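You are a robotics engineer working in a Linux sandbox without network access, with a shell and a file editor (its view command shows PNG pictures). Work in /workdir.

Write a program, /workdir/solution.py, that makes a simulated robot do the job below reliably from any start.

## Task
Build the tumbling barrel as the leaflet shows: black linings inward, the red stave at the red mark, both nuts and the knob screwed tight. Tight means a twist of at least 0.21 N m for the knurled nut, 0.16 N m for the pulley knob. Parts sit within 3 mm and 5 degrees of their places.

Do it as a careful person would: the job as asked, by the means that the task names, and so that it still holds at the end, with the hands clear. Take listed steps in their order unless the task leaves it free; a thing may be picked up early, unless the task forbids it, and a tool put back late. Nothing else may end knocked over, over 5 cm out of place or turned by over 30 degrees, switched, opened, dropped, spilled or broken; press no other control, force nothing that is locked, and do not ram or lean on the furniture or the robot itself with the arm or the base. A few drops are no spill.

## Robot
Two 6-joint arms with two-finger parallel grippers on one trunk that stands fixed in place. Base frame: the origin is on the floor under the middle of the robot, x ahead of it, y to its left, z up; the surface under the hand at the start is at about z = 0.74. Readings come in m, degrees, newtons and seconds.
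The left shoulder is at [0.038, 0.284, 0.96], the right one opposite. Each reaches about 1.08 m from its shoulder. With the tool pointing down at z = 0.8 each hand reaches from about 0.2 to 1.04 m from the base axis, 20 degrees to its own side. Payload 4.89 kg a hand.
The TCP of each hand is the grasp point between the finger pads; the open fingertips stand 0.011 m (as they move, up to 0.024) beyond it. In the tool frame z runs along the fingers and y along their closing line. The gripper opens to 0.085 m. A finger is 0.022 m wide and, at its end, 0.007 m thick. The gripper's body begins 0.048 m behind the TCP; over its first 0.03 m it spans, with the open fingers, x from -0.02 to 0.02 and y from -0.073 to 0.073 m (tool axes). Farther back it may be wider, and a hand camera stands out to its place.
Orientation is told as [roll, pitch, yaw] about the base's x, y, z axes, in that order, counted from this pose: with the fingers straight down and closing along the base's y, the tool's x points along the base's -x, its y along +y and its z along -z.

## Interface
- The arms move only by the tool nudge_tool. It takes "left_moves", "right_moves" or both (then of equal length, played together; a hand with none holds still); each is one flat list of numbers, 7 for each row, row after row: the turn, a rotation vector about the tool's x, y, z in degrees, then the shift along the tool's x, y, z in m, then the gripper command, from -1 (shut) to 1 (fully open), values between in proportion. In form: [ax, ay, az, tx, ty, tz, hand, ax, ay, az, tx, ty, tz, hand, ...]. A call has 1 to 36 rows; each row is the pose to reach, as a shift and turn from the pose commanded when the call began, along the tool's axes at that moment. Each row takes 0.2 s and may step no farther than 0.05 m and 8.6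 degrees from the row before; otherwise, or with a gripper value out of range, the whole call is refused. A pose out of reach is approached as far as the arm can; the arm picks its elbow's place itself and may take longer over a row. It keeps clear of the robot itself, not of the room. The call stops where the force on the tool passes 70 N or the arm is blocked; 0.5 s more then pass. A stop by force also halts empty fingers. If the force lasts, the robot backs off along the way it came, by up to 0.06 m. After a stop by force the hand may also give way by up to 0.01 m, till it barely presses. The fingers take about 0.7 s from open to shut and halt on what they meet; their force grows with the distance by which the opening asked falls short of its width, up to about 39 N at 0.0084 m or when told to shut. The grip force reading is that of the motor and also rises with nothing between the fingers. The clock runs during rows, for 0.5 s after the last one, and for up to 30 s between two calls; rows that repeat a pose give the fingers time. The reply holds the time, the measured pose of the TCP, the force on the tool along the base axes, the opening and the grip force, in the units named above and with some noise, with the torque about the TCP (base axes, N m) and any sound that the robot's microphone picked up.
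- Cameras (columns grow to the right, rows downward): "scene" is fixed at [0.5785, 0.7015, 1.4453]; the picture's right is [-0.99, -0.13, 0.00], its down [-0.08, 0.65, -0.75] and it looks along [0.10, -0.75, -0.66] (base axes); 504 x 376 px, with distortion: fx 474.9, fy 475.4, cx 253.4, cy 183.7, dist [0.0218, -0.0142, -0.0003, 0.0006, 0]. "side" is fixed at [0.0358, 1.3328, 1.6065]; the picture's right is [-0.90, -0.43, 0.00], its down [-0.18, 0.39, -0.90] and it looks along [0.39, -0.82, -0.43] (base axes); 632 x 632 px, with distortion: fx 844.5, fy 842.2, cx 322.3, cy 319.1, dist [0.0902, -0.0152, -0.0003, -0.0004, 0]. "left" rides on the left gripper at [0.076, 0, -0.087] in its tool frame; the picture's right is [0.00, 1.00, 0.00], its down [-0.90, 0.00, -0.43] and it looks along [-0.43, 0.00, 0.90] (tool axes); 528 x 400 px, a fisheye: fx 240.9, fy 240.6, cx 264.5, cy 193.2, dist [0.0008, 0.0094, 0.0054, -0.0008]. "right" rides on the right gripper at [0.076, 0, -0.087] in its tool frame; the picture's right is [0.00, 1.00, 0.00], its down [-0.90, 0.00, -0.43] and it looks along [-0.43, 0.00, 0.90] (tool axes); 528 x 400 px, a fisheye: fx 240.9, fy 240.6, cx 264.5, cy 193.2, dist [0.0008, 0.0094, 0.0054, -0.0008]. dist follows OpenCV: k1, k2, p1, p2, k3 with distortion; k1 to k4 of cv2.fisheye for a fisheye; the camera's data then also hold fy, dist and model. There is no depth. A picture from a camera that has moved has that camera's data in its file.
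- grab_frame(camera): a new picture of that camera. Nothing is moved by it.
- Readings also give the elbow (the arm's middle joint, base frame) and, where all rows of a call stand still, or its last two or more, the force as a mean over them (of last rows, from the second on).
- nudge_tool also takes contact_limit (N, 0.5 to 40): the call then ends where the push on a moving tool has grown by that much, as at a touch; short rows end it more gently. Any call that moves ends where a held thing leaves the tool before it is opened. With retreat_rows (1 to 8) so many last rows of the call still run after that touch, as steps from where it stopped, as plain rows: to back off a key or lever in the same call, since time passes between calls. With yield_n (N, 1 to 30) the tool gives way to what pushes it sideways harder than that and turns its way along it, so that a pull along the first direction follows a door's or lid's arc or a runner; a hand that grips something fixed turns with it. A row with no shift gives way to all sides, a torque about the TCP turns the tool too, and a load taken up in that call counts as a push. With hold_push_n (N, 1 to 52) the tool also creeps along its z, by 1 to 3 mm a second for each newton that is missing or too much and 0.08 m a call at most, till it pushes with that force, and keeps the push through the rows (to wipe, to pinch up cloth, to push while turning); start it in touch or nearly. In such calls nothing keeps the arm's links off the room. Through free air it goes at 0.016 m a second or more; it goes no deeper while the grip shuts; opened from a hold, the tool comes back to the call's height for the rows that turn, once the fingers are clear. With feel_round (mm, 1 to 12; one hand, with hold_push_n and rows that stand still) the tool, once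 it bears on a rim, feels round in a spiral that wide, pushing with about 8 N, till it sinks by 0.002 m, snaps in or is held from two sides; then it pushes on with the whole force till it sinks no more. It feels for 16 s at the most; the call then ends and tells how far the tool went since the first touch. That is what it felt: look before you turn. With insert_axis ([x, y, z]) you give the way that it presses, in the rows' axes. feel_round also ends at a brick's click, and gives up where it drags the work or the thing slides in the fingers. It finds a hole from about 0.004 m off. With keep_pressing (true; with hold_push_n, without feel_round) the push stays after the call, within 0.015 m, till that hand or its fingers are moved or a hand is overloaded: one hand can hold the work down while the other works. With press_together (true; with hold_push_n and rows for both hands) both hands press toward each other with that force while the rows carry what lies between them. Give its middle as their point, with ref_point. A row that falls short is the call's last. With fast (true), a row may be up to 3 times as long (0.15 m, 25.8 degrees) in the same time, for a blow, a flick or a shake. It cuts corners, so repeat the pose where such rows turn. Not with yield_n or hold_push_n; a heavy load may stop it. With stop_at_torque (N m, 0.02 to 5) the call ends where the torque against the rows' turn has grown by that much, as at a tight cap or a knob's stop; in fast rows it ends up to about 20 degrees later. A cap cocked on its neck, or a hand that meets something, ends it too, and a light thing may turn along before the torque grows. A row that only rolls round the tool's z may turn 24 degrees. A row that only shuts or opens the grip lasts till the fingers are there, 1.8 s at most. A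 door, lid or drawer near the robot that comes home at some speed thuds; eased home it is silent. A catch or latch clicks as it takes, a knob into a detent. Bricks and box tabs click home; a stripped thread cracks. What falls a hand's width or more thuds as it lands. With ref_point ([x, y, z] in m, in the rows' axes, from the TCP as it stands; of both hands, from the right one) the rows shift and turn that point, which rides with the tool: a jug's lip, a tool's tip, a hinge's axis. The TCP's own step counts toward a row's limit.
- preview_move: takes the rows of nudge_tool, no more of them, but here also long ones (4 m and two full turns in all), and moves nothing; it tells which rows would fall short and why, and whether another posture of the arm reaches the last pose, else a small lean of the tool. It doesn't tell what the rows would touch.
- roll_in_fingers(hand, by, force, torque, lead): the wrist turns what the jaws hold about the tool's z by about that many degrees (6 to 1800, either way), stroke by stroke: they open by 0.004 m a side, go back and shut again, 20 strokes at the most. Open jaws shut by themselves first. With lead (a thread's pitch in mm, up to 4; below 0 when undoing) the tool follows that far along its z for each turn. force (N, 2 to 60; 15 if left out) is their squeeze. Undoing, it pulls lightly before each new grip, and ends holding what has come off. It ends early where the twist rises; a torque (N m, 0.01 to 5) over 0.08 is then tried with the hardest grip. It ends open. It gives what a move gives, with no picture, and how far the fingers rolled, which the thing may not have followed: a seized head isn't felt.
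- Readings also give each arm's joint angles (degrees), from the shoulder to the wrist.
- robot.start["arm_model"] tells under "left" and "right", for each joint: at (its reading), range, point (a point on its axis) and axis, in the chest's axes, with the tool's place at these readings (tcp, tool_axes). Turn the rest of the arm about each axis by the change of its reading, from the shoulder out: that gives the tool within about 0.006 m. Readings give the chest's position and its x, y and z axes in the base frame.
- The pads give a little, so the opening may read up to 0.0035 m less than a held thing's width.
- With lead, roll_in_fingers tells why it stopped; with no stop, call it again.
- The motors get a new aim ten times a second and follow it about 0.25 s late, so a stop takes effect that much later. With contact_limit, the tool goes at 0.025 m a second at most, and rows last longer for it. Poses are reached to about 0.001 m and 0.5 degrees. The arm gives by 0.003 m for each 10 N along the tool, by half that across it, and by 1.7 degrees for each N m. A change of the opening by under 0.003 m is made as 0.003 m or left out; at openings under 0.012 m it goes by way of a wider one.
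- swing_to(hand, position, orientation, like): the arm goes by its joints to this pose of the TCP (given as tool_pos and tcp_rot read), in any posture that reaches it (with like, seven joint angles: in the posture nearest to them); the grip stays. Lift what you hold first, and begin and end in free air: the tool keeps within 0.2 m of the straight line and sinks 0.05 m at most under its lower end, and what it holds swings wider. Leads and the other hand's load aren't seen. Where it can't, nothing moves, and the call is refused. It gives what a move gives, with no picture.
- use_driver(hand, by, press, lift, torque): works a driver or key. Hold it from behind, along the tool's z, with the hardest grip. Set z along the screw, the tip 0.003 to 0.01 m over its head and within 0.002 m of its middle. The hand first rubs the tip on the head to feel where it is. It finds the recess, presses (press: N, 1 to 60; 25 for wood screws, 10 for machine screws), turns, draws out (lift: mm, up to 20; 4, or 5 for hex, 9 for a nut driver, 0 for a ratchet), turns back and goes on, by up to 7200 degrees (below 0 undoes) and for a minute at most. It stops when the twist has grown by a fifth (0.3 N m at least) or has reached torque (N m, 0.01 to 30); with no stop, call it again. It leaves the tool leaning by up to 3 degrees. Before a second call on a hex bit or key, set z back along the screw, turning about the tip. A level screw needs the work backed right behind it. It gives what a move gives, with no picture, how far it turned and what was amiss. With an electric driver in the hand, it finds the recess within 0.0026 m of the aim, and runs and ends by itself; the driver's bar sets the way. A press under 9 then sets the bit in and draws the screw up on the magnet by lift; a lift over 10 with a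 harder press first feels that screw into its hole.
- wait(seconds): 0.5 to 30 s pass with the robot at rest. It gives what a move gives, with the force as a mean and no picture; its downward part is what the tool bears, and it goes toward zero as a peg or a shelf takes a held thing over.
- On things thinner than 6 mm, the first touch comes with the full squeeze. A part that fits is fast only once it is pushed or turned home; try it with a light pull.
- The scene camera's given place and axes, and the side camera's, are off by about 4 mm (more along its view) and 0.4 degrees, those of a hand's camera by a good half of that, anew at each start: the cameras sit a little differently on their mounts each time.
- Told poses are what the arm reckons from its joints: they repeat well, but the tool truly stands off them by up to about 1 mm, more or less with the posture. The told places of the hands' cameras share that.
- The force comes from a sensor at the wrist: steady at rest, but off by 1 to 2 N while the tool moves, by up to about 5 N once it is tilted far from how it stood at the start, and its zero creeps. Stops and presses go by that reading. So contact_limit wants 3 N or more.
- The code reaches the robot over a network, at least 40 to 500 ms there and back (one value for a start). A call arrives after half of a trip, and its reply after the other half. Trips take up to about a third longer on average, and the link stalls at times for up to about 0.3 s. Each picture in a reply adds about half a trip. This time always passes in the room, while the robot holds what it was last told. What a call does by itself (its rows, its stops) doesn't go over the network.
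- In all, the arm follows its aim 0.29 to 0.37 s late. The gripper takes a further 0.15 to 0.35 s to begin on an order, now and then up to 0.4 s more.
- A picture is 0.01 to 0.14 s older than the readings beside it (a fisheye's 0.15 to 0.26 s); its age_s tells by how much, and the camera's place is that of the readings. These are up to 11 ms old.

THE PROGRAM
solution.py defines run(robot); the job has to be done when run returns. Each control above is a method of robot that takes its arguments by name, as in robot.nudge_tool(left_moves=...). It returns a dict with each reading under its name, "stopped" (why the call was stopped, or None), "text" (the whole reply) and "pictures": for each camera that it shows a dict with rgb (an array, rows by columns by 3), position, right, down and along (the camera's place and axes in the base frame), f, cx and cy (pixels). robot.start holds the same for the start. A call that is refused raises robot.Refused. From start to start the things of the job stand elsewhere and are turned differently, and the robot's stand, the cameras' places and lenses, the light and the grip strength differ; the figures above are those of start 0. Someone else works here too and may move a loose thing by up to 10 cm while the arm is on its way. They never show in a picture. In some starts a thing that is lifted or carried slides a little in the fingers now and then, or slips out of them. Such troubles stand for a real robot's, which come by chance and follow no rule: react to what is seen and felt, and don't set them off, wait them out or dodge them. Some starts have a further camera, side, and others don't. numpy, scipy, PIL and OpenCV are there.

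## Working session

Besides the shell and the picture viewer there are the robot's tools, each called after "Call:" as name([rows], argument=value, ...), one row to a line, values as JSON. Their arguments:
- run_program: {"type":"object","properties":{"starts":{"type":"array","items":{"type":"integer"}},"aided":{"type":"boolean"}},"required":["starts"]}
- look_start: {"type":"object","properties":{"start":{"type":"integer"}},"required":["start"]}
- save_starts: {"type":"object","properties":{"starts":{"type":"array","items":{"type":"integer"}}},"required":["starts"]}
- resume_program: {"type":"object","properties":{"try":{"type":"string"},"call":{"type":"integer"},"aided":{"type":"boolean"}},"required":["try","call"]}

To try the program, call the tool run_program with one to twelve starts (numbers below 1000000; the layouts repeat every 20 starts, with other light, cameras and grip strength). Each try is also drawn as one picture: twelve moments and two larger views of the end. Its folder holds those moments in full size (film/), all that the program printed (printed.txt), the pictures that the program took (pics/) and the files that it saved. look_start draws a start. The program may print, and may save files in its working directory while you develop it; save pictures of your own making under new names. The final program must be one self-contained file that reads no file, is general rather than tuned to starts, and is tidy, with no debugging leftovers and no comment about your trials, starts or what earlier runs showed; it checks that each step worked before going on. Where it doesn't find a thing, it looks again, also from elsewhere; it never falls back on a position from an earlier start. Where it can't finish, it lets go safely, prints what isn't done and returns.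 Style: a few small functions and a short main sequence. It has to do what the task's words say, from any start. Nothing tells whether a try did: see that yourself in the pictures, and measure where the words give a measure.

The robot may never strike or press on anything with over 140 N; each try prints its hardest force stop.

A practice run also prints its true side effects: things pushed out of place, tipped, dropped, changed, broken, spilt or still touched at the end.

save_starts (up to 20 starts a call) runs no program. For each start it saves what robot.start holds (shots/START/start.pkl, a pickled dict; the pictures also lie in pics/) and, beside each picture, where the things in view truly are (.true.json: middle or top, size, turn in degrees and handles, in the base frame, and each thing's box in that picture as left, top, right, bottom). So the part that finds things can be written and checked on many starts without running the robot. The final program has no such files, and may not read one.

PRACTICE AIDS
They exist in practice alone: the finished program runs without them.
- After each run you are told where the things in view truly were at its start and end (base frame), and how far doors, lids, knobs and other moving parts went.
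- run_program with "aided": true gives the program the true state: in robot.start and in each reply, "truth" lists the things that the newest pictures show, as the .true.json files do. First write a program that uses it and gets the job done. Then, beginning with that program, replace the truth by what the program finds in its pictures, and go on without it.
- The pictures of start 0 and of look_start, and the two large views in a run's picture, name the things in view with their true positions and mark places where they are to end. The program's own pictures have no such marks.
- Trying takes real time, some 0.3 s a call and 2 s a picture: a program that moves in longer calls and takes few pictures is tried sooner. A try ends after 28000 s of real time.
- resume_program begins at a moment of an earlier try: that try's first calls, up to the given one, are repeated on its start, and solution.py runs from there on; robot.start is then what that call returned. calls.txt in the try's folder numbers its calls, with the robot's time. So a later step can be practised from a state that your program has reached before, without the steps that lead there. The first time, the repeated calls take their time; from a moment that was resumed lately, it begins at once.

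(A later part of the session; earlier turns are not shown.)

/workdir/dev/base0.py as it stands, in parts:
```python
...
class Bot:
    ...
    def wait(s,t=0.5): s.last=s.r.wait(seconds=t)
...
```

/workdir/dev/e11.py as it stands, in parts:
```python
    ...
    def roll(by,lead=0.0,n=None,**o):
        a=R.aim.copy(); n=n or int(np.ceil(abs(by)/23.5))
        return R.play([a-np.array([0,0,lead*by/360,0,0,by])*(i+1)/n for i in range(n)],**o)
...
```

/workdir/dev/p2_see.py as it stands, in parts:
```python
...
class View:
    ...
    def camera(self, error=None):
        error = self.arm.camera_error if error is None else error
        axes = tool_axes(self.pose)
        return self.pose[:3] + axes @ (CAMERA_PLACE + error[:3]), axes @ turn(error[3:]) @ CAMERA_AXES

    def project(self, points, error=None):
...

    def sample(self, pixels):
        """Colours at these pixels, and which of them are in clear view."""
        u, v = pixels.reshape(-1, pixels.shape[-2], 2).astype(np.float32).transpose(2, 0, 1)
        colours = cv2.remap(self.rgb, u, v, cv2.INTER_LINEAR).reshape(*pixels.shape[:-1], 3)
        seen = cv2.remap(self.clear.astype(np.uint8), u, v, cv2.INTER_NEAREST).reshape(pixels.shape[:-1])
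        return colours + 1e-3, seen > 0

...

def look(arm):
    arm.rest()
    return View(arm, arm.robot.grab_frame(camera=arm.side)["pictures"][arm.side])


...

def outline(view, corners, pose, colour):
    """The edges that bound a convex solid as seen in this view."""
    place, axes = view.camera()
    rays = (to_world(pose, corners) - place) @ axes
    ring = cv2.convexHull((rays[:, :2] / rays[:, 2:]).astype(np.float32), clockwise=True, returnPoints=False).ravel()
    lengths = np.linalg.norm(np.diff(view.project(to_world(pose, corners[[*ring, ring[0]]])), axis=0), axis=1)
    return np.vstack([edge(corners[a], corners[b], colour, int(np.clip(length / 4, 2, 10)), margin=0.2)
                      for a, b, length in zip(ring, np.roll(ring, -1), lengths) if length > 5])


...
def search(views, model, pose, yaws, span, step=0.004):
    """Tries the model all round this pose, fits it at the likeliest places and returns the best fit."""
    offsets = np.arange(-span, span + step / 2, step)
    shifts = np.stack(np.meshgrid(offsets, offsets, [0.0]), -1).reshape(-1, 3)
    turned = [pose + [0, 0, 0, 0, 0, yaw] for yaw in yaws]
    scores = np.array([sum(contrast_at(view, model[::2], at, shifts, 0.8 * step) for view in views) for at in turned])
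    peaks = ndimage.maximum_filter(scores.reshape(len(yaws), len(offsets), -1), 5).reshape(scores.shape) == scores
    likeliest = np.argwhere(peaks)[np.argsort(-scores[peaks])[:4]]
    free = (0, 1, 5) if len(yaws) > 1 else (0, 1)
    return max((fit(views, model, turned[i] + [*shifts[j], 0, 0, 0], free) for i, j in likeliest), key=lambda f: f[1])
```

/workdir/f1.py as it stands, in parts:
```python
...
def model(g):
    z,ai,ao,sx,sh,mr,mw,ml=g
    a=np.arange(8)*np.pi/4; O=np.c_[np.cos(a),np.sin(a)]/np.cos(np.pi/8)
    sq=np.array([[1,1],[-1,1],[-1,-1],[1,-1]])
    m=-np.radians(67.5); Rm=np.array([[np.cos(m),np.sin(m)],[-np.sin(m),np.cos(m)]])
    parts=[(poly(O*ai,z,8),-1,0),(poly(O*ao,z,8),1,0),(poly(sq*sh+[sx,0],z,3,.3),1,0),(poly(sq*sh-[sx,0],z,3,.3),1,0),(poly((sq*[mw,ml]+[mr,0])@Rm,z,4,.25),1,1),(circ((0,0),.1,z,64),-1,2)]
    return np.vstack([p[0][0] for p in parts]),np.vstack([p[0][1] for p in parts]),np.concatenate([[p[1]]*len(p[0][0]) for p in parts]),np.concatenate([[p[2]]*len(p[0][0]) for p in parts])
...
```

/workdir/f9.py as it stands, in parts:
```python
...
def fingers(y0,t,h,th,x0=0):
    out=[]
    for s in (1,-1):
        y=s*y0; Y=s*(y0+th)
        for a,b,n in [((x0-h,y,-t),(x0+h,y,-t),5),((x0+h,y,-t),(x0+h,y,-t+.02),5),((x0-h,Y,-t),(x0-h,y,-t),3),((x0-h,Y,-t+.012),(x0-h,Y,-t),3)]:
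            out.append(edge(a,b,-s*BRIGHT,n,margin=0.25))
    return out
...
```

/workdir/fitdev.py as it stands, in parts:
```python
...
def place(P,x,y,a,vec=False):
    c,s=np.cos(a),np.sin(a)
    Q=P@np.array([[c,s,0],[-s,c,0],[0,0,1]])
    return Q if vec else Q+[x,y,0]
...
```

View /workdir/v/a.png

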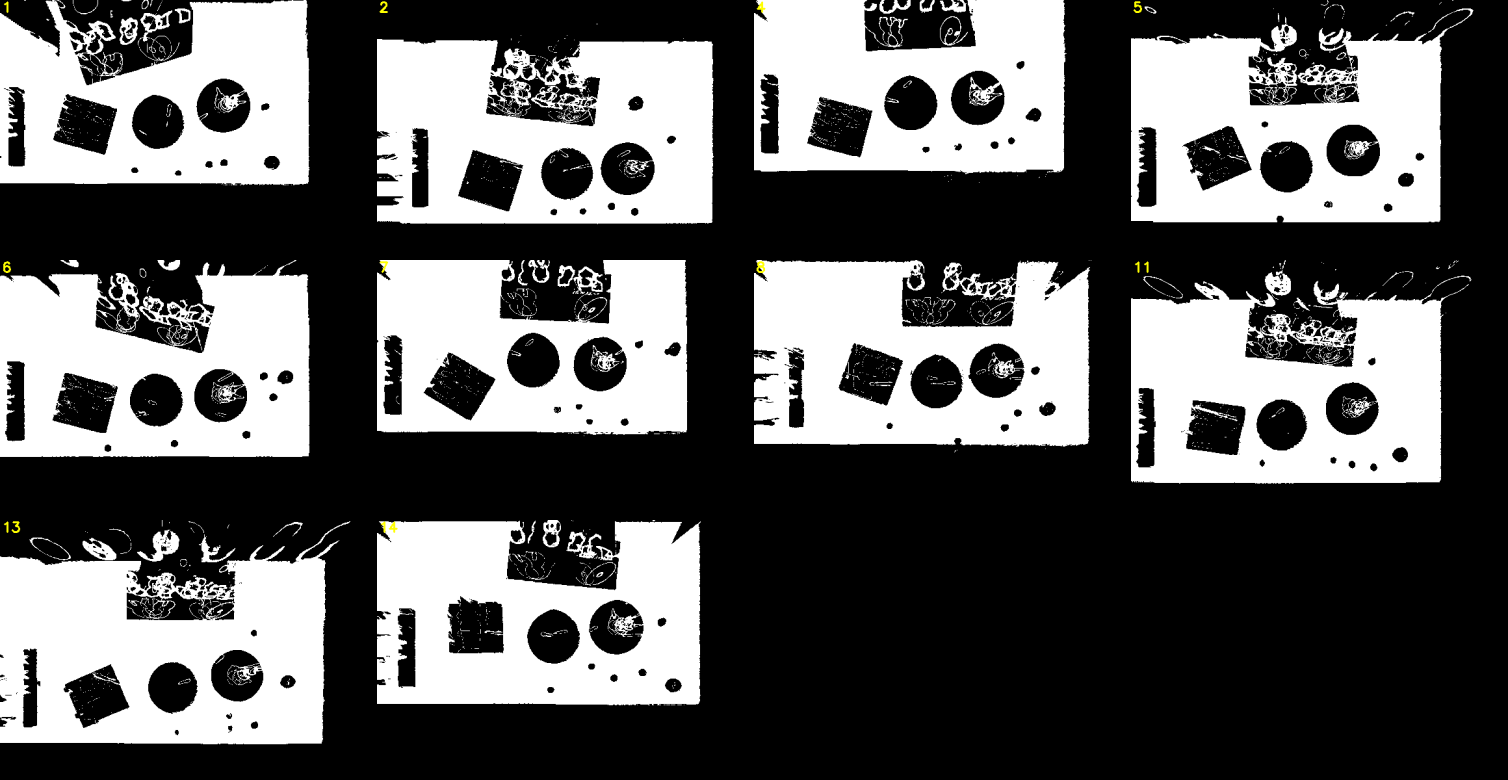

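```bash
cd /workdir && cp -r dev dev_old && cat > dev/p1_core.py <<'E'
"""Builds the tumbling barrel: lifter bars, staves, top plate, spacers, nuts, pulley and knob.

Lengths are in metres and angles in degrees. A pose is [x, y, z, lean_x, lean_y, yaw]: the
thing stands upright (a tool points down), is turned by yaw and is then leant about x and y.
"""
import copy
from collections import namedtuple

import cv2
import numpy as np
from scipy import ndimage
from scipy.optimize import least_squares
from scipy.spatial.transform import Rotation

TABLE = 0.74
TOOL_DOWN = np.diag([-1.0, 1.0, -1.0])
CAMERA_PLACE = np.array([0.076, 0.0, -0.087])
CAMERA_AXES = np.array([[0, -0.9032, -0.4293], [1, 0, 0], [0, -0.4293, 0.9032]])
UP, YAW = np.eye(6)[[2, 5]]


class Trouble(Exception):
    """A step did not work."""


# ---------------------------------------------------------------- geometry

def turn(vector):
    return Rotation.from_rotvec(vector, degrees=True).as_matrix()


def wrap(angle, period=360):
    return (angle + period / 2) % period - period / 2


def heading(angle):
    return np.array([np.cos(np.radians(angle)), np.sin(np.radians(angle))])


def bearing(vector):
    return np.degrees(np.arctan2(vector[1], vector[0]))


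def apart(a, b):
    """The distance between two places as seen from above."""
    return np.linalg.norm(np.asarray(a)[..., :2] - np.asarray(b)[..., :2], axis=-1)


def pose_at(xy, z, yaw=0.0, lean=(0.0, 0.0)):
    return np.array([xy[0], xy[1], z, lean[0], lean[1], yaw], float)


def spin(pose):
    """The rotation of a thing that stands at this pose."""
    return turn([pose[3], pose[4], 0]) @ turn([0, 0, pose[5]])


def tool_axes(pose):
    return spin(pose) @ TOOL_DOWN


def pose_of(position, rotation, near_yaw=0.0):
    """The pose with this place and spin."""
    lean = np.cross([0, 0, 1], rotation[:, 2])
    lean *= np.degrees(np.arctan2(np.linalg.norm(lean), rotation[2, 2])) / (np.linalg.norm(lean) + 1e-12)
    yaw = bearing((turn(lean).T @ rotation)[:, 0])
    return np.array([*position, lean[0], lean[1], near_yaw + wrap(yaw - near_yaw)])


def to_world(pose, points):
    return np.asarray(points) @ spin(pose).T + pose[:3]


def compose(frame, pose):
    """A pose that is given in this frame, as seen from outside it."""
    return pose_of(to_world(frame, pose[:3]), spin(frame) @ spin(pose), frame[5] + pose[5])


def inverse(pose):
    return pose_of(-pose[:3] @ spin(pose), spin(pose).T, -pose[5])


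def backed(pose, distance):
    """A tool pose drawn back along the fingers."""
    return compose(pose, distance * UP)


# ---------------------------------------------------------------- arms

class Arm:
    """One arm with its gripper and camera."""

    def __init__(self, robot, side):
        self.robot, self.side = robot, side
        self.base = np.add(robot.start["arm_model"][side]["point"][0], robot.start["chest position"])
        self.inward = 1 if side == "right" else -1
        self.opening, self.wall = 0.085, -np.inf
        self.camera_error, self.tint = np.zeros(6), None
        self.note(robot.start)

    def note(self, reply, aim=None):
        """Takes in the readings. The aim is the pose last commanded; where unknown, the measured one."""
        rotation = Rotation.from_euler("xyz", reply[self.side + "_tcp_rot"], degrees=True).as_matrix()
        joints = reply[self.side + "_joint angles"]
        self.pose = pose_of(reply[self.side + "_tool_pos"], rotation, self.inward * (joints[0] - joints[6]))
        self.force = np.array(reply[self.side + "_ft_force"])
        self.twist = reply[self.side + "_torque"][2]
        self.width = reply[self.side + "_grip_width"]
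        self.aim = self.pose if aim is None or reply["stopped"] else aim
        return reply["stopped"]

    def swing(self, place):
        """The bearing of the arm's plane with the wrist at this place; also the middle of the hand's roll."""
        return bearing(place[:3] - self.base) - self.inward * np.degrees(np.arcsin(min(1, 0.134 / apart(place, self.base))))

    def easiest(self, pose, period=360):
        """Of the poses that differ by whole periods of yaw, the one that twists the wrist least."""
        return pose + YAW * (self.swing(pose) + wrap(pose[5] - self.swing(pose), period) - pose[5])

    def wrist(self, pose):
        """The three wrist joints at a pose; None if it is out of reach or they would touch the wall."""
        along = tool_axes(pose)[:, 2]
        hand = pose[:3] - 0.242 * along
        swing = self.swing(hand)
        left = np.append(heading(swing + 90), 0)
        link = np.cross(along, left)
        middle = hand - 0.1 * link / np.linalg.norm(link)
        joints = np.array([middle - 0.127 * self.inward * left, middle, hand])
        reach = np.linalg.norm(np.cross(joints[0] - self.base, left))
        if 0.2 < reach < 0.811 and abs(pose[5] - swing) < 168 and joints[:, 1].min() > self.wall + 0.07:
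            return joints
        return None

    def within_reach(self, pose):
        """The pose, drawn toward the middle of the arm's range as far as is needed to reach it."""
        middle = self.base[:2] + (0.3, 0.15 * self.inward)
        for _ in range(80):
            if self.wrist(pose) is not None:
                break
            pose = pose + pose_at(0.004 * heading(bearing(middle - pose[:2])), 0)
        return pose

    def play(self, poses, **options):
        """One call with a row for each pose. Returns why it was stopped, if it was."""
        if any(self.wrist(pose) is None for pose in poses[-1:] if pose is not self.aim):
            raise Trouble(f"the {self.side} arm cannot reach {np.round(poses[-1], 3)}")
        axes, grip = tool_axes(self.aim), 2 * self.opening / 0.085 - 1
        rows = [[*Rotation.from_matrix(axes.T @ tool_axes(p)).as_rotvec(degrees=True),
                 *(axes.T @ (p[:3] - self.aim[:3])), grip] for p in poses]
        reply = self.robot.nudge_tool(**{self.side + "_moves": np.ravel(rows).tolist()}, **options)
        return self.note(reply, None if "hold_push_n" in options else poses[-1])

    def rows_to(self, *poses, step=0.04, roll=8):
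        rows, last = [], self.aim
        for pose in poses:
            change = pose - last
            count = int(np.ceil(max(np.linalg.norm(change[:3]) / step, np.linalg.norm(change[3:]) / roll, 1e-6)))
            rows += [last + change * (i + 1) / count for i in range(count)]
            last = pose
        return rows

    def go(self, *poses, step=0.04, roll=8):
        """Moves through free air by way of these poses."""
        if any(self.wrist(pose) is None for pose in poses):
            raise Trouble(f"the {self.side} arm cannot reach {np.round(poses[-1], 3)}")
        rows = self.rows_to(*poses, step=step, roll=roll)
        for part in np.array_split(rows, int(np.ceil(len(rows) / 34))):
            stopped = self.play(part)
            if stopped:
                raise Trouble(stopped)

    def travel(self, pose, height=1.0):
        """Rises to a safe height, crosses over and comes down to the pose."""
        self.go(*[self.within_reach(end + max(0, height - end[2]) * UP) for end in (self.aim, pose)], pose)

    def feel(self, pose, step=0.002, limit=6):
        """Moves gently toward the pose. Returns why it was stopped, if it touched something."""
        rows = self.rows_to(pose, step=step)
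        for part in np.array_split(rows, int(np.ceil(len(rows) / 34))):
            stopped = self.play(part, contact_limit=limit)
            if stopped:
                return stopped
        return None

    def grip(self, opening):
        self.opening = float(np.clip(opening, 0, 0.085))
        self.play([self.aim])
        return self.width

    def rest(self):
        self.note(self.robot.wait(seconds=0.5), self.aim)

    def settle(self):
        """Comes to rest in free air and makes up for any gap between the aim and the true pose."""
        wanted = self.aim
        self.rest()
        miss = self.pose - wanted
        miss *= np.abs(miss) > [0.0007] * 3 + [0.35] * 3
        if miss.any() and self.wrist(wanted) is not None:
            self.aim = wanted + miss
            self.go(wanted)
            self.rest()
E
python3 - <<'E'
s=open('/workdir/dev/p2_see.py').read()
s=s.replace('''def look(arm):
    arm.rest()''','''def look(arm):
    arm.settle()''')
s=s.replace('''    def sample(self, pixels):''','''    def without(self, solids):
        """This view, less what these convex solids cover."""
        mask = self.clear.astype(np.uint8)
        for corners in solids:
            between = (corners[:, None] + corners[None]).reshape(-1, 3) / 2
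            cv2.fillConvexPoly(mask, cv2.convexHull(self.project(between).round().astype(np.int32)), 0)
        view = copy.copy(self)
        view.clear = mask > 0
        return view

    def from_hand(self):
        """This view, for poses that are counted from the hand's."""
        view = copy.copy(self)
        view.pose = np.zeros(6)
        return view

    def sample(self, pixels):''')
s=s.replace('''def outline(view''','''def shifted(model, pose):
    """A model's edges as they lie when it stands at this pose."""
    return np.hstack([to_world(pose, model[:, :3]), model[:, 3:6] @ spin(pose).T, model[:, 6:]])


def outline(view''')
s=s.replace("turned = [pose + [0, 0, 0, 0, 0, yaw] for yaw in yaws]","turned = [pose + yaw * YAW for yaw in yaws]")
open('/workdir/dev/p2_see.py','w').write(s)
E
grep -n "tool_pos\|torque" runs/017_start11/calls.txt | head -3; head -5 runs/017_start11/calls.txt | cut -c1-200; ls runs/017_start11 runs/017_start11/pics | head -50
```

```text
1 2.2 s nudge_tool
2 4.2 s nudge_tool
3 5.3 s wait
4 5.4 s grab_frame
5 8.5 s nudge_tool
runs/017_start11:
calls.txt
film
film.png
k0.pkl
k1.pkl
k2.pkl
k3.pkl
k4.pkl
k5.pkl
k6.pkl
k7.pkl
knob_done.pkl
knob_far.pkl
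knob_in.pkl
knob_near.pkl
knob_over.pkl
knob_up.pkl
pics
printed.txt
pulley_done.pkl
pulley_far.pkl
pulley_in.pkl
pulley_near.pkl
pulley_over.pkl
pulley_up.pkl
solution.py
state_knobon.pkl

runs/017_start11/pics:
503_right.json
503_right.png
506_right.json
506_right.png
507_right.json
507_right.png
510_right.json
510_right.png
511_right.json
511_right.png
516_right.json
516_right.png
520_right.json
520_right.png
523_right.json
523_right.png
534_right.json
534_right.png
537_right.json
537_right.png
```

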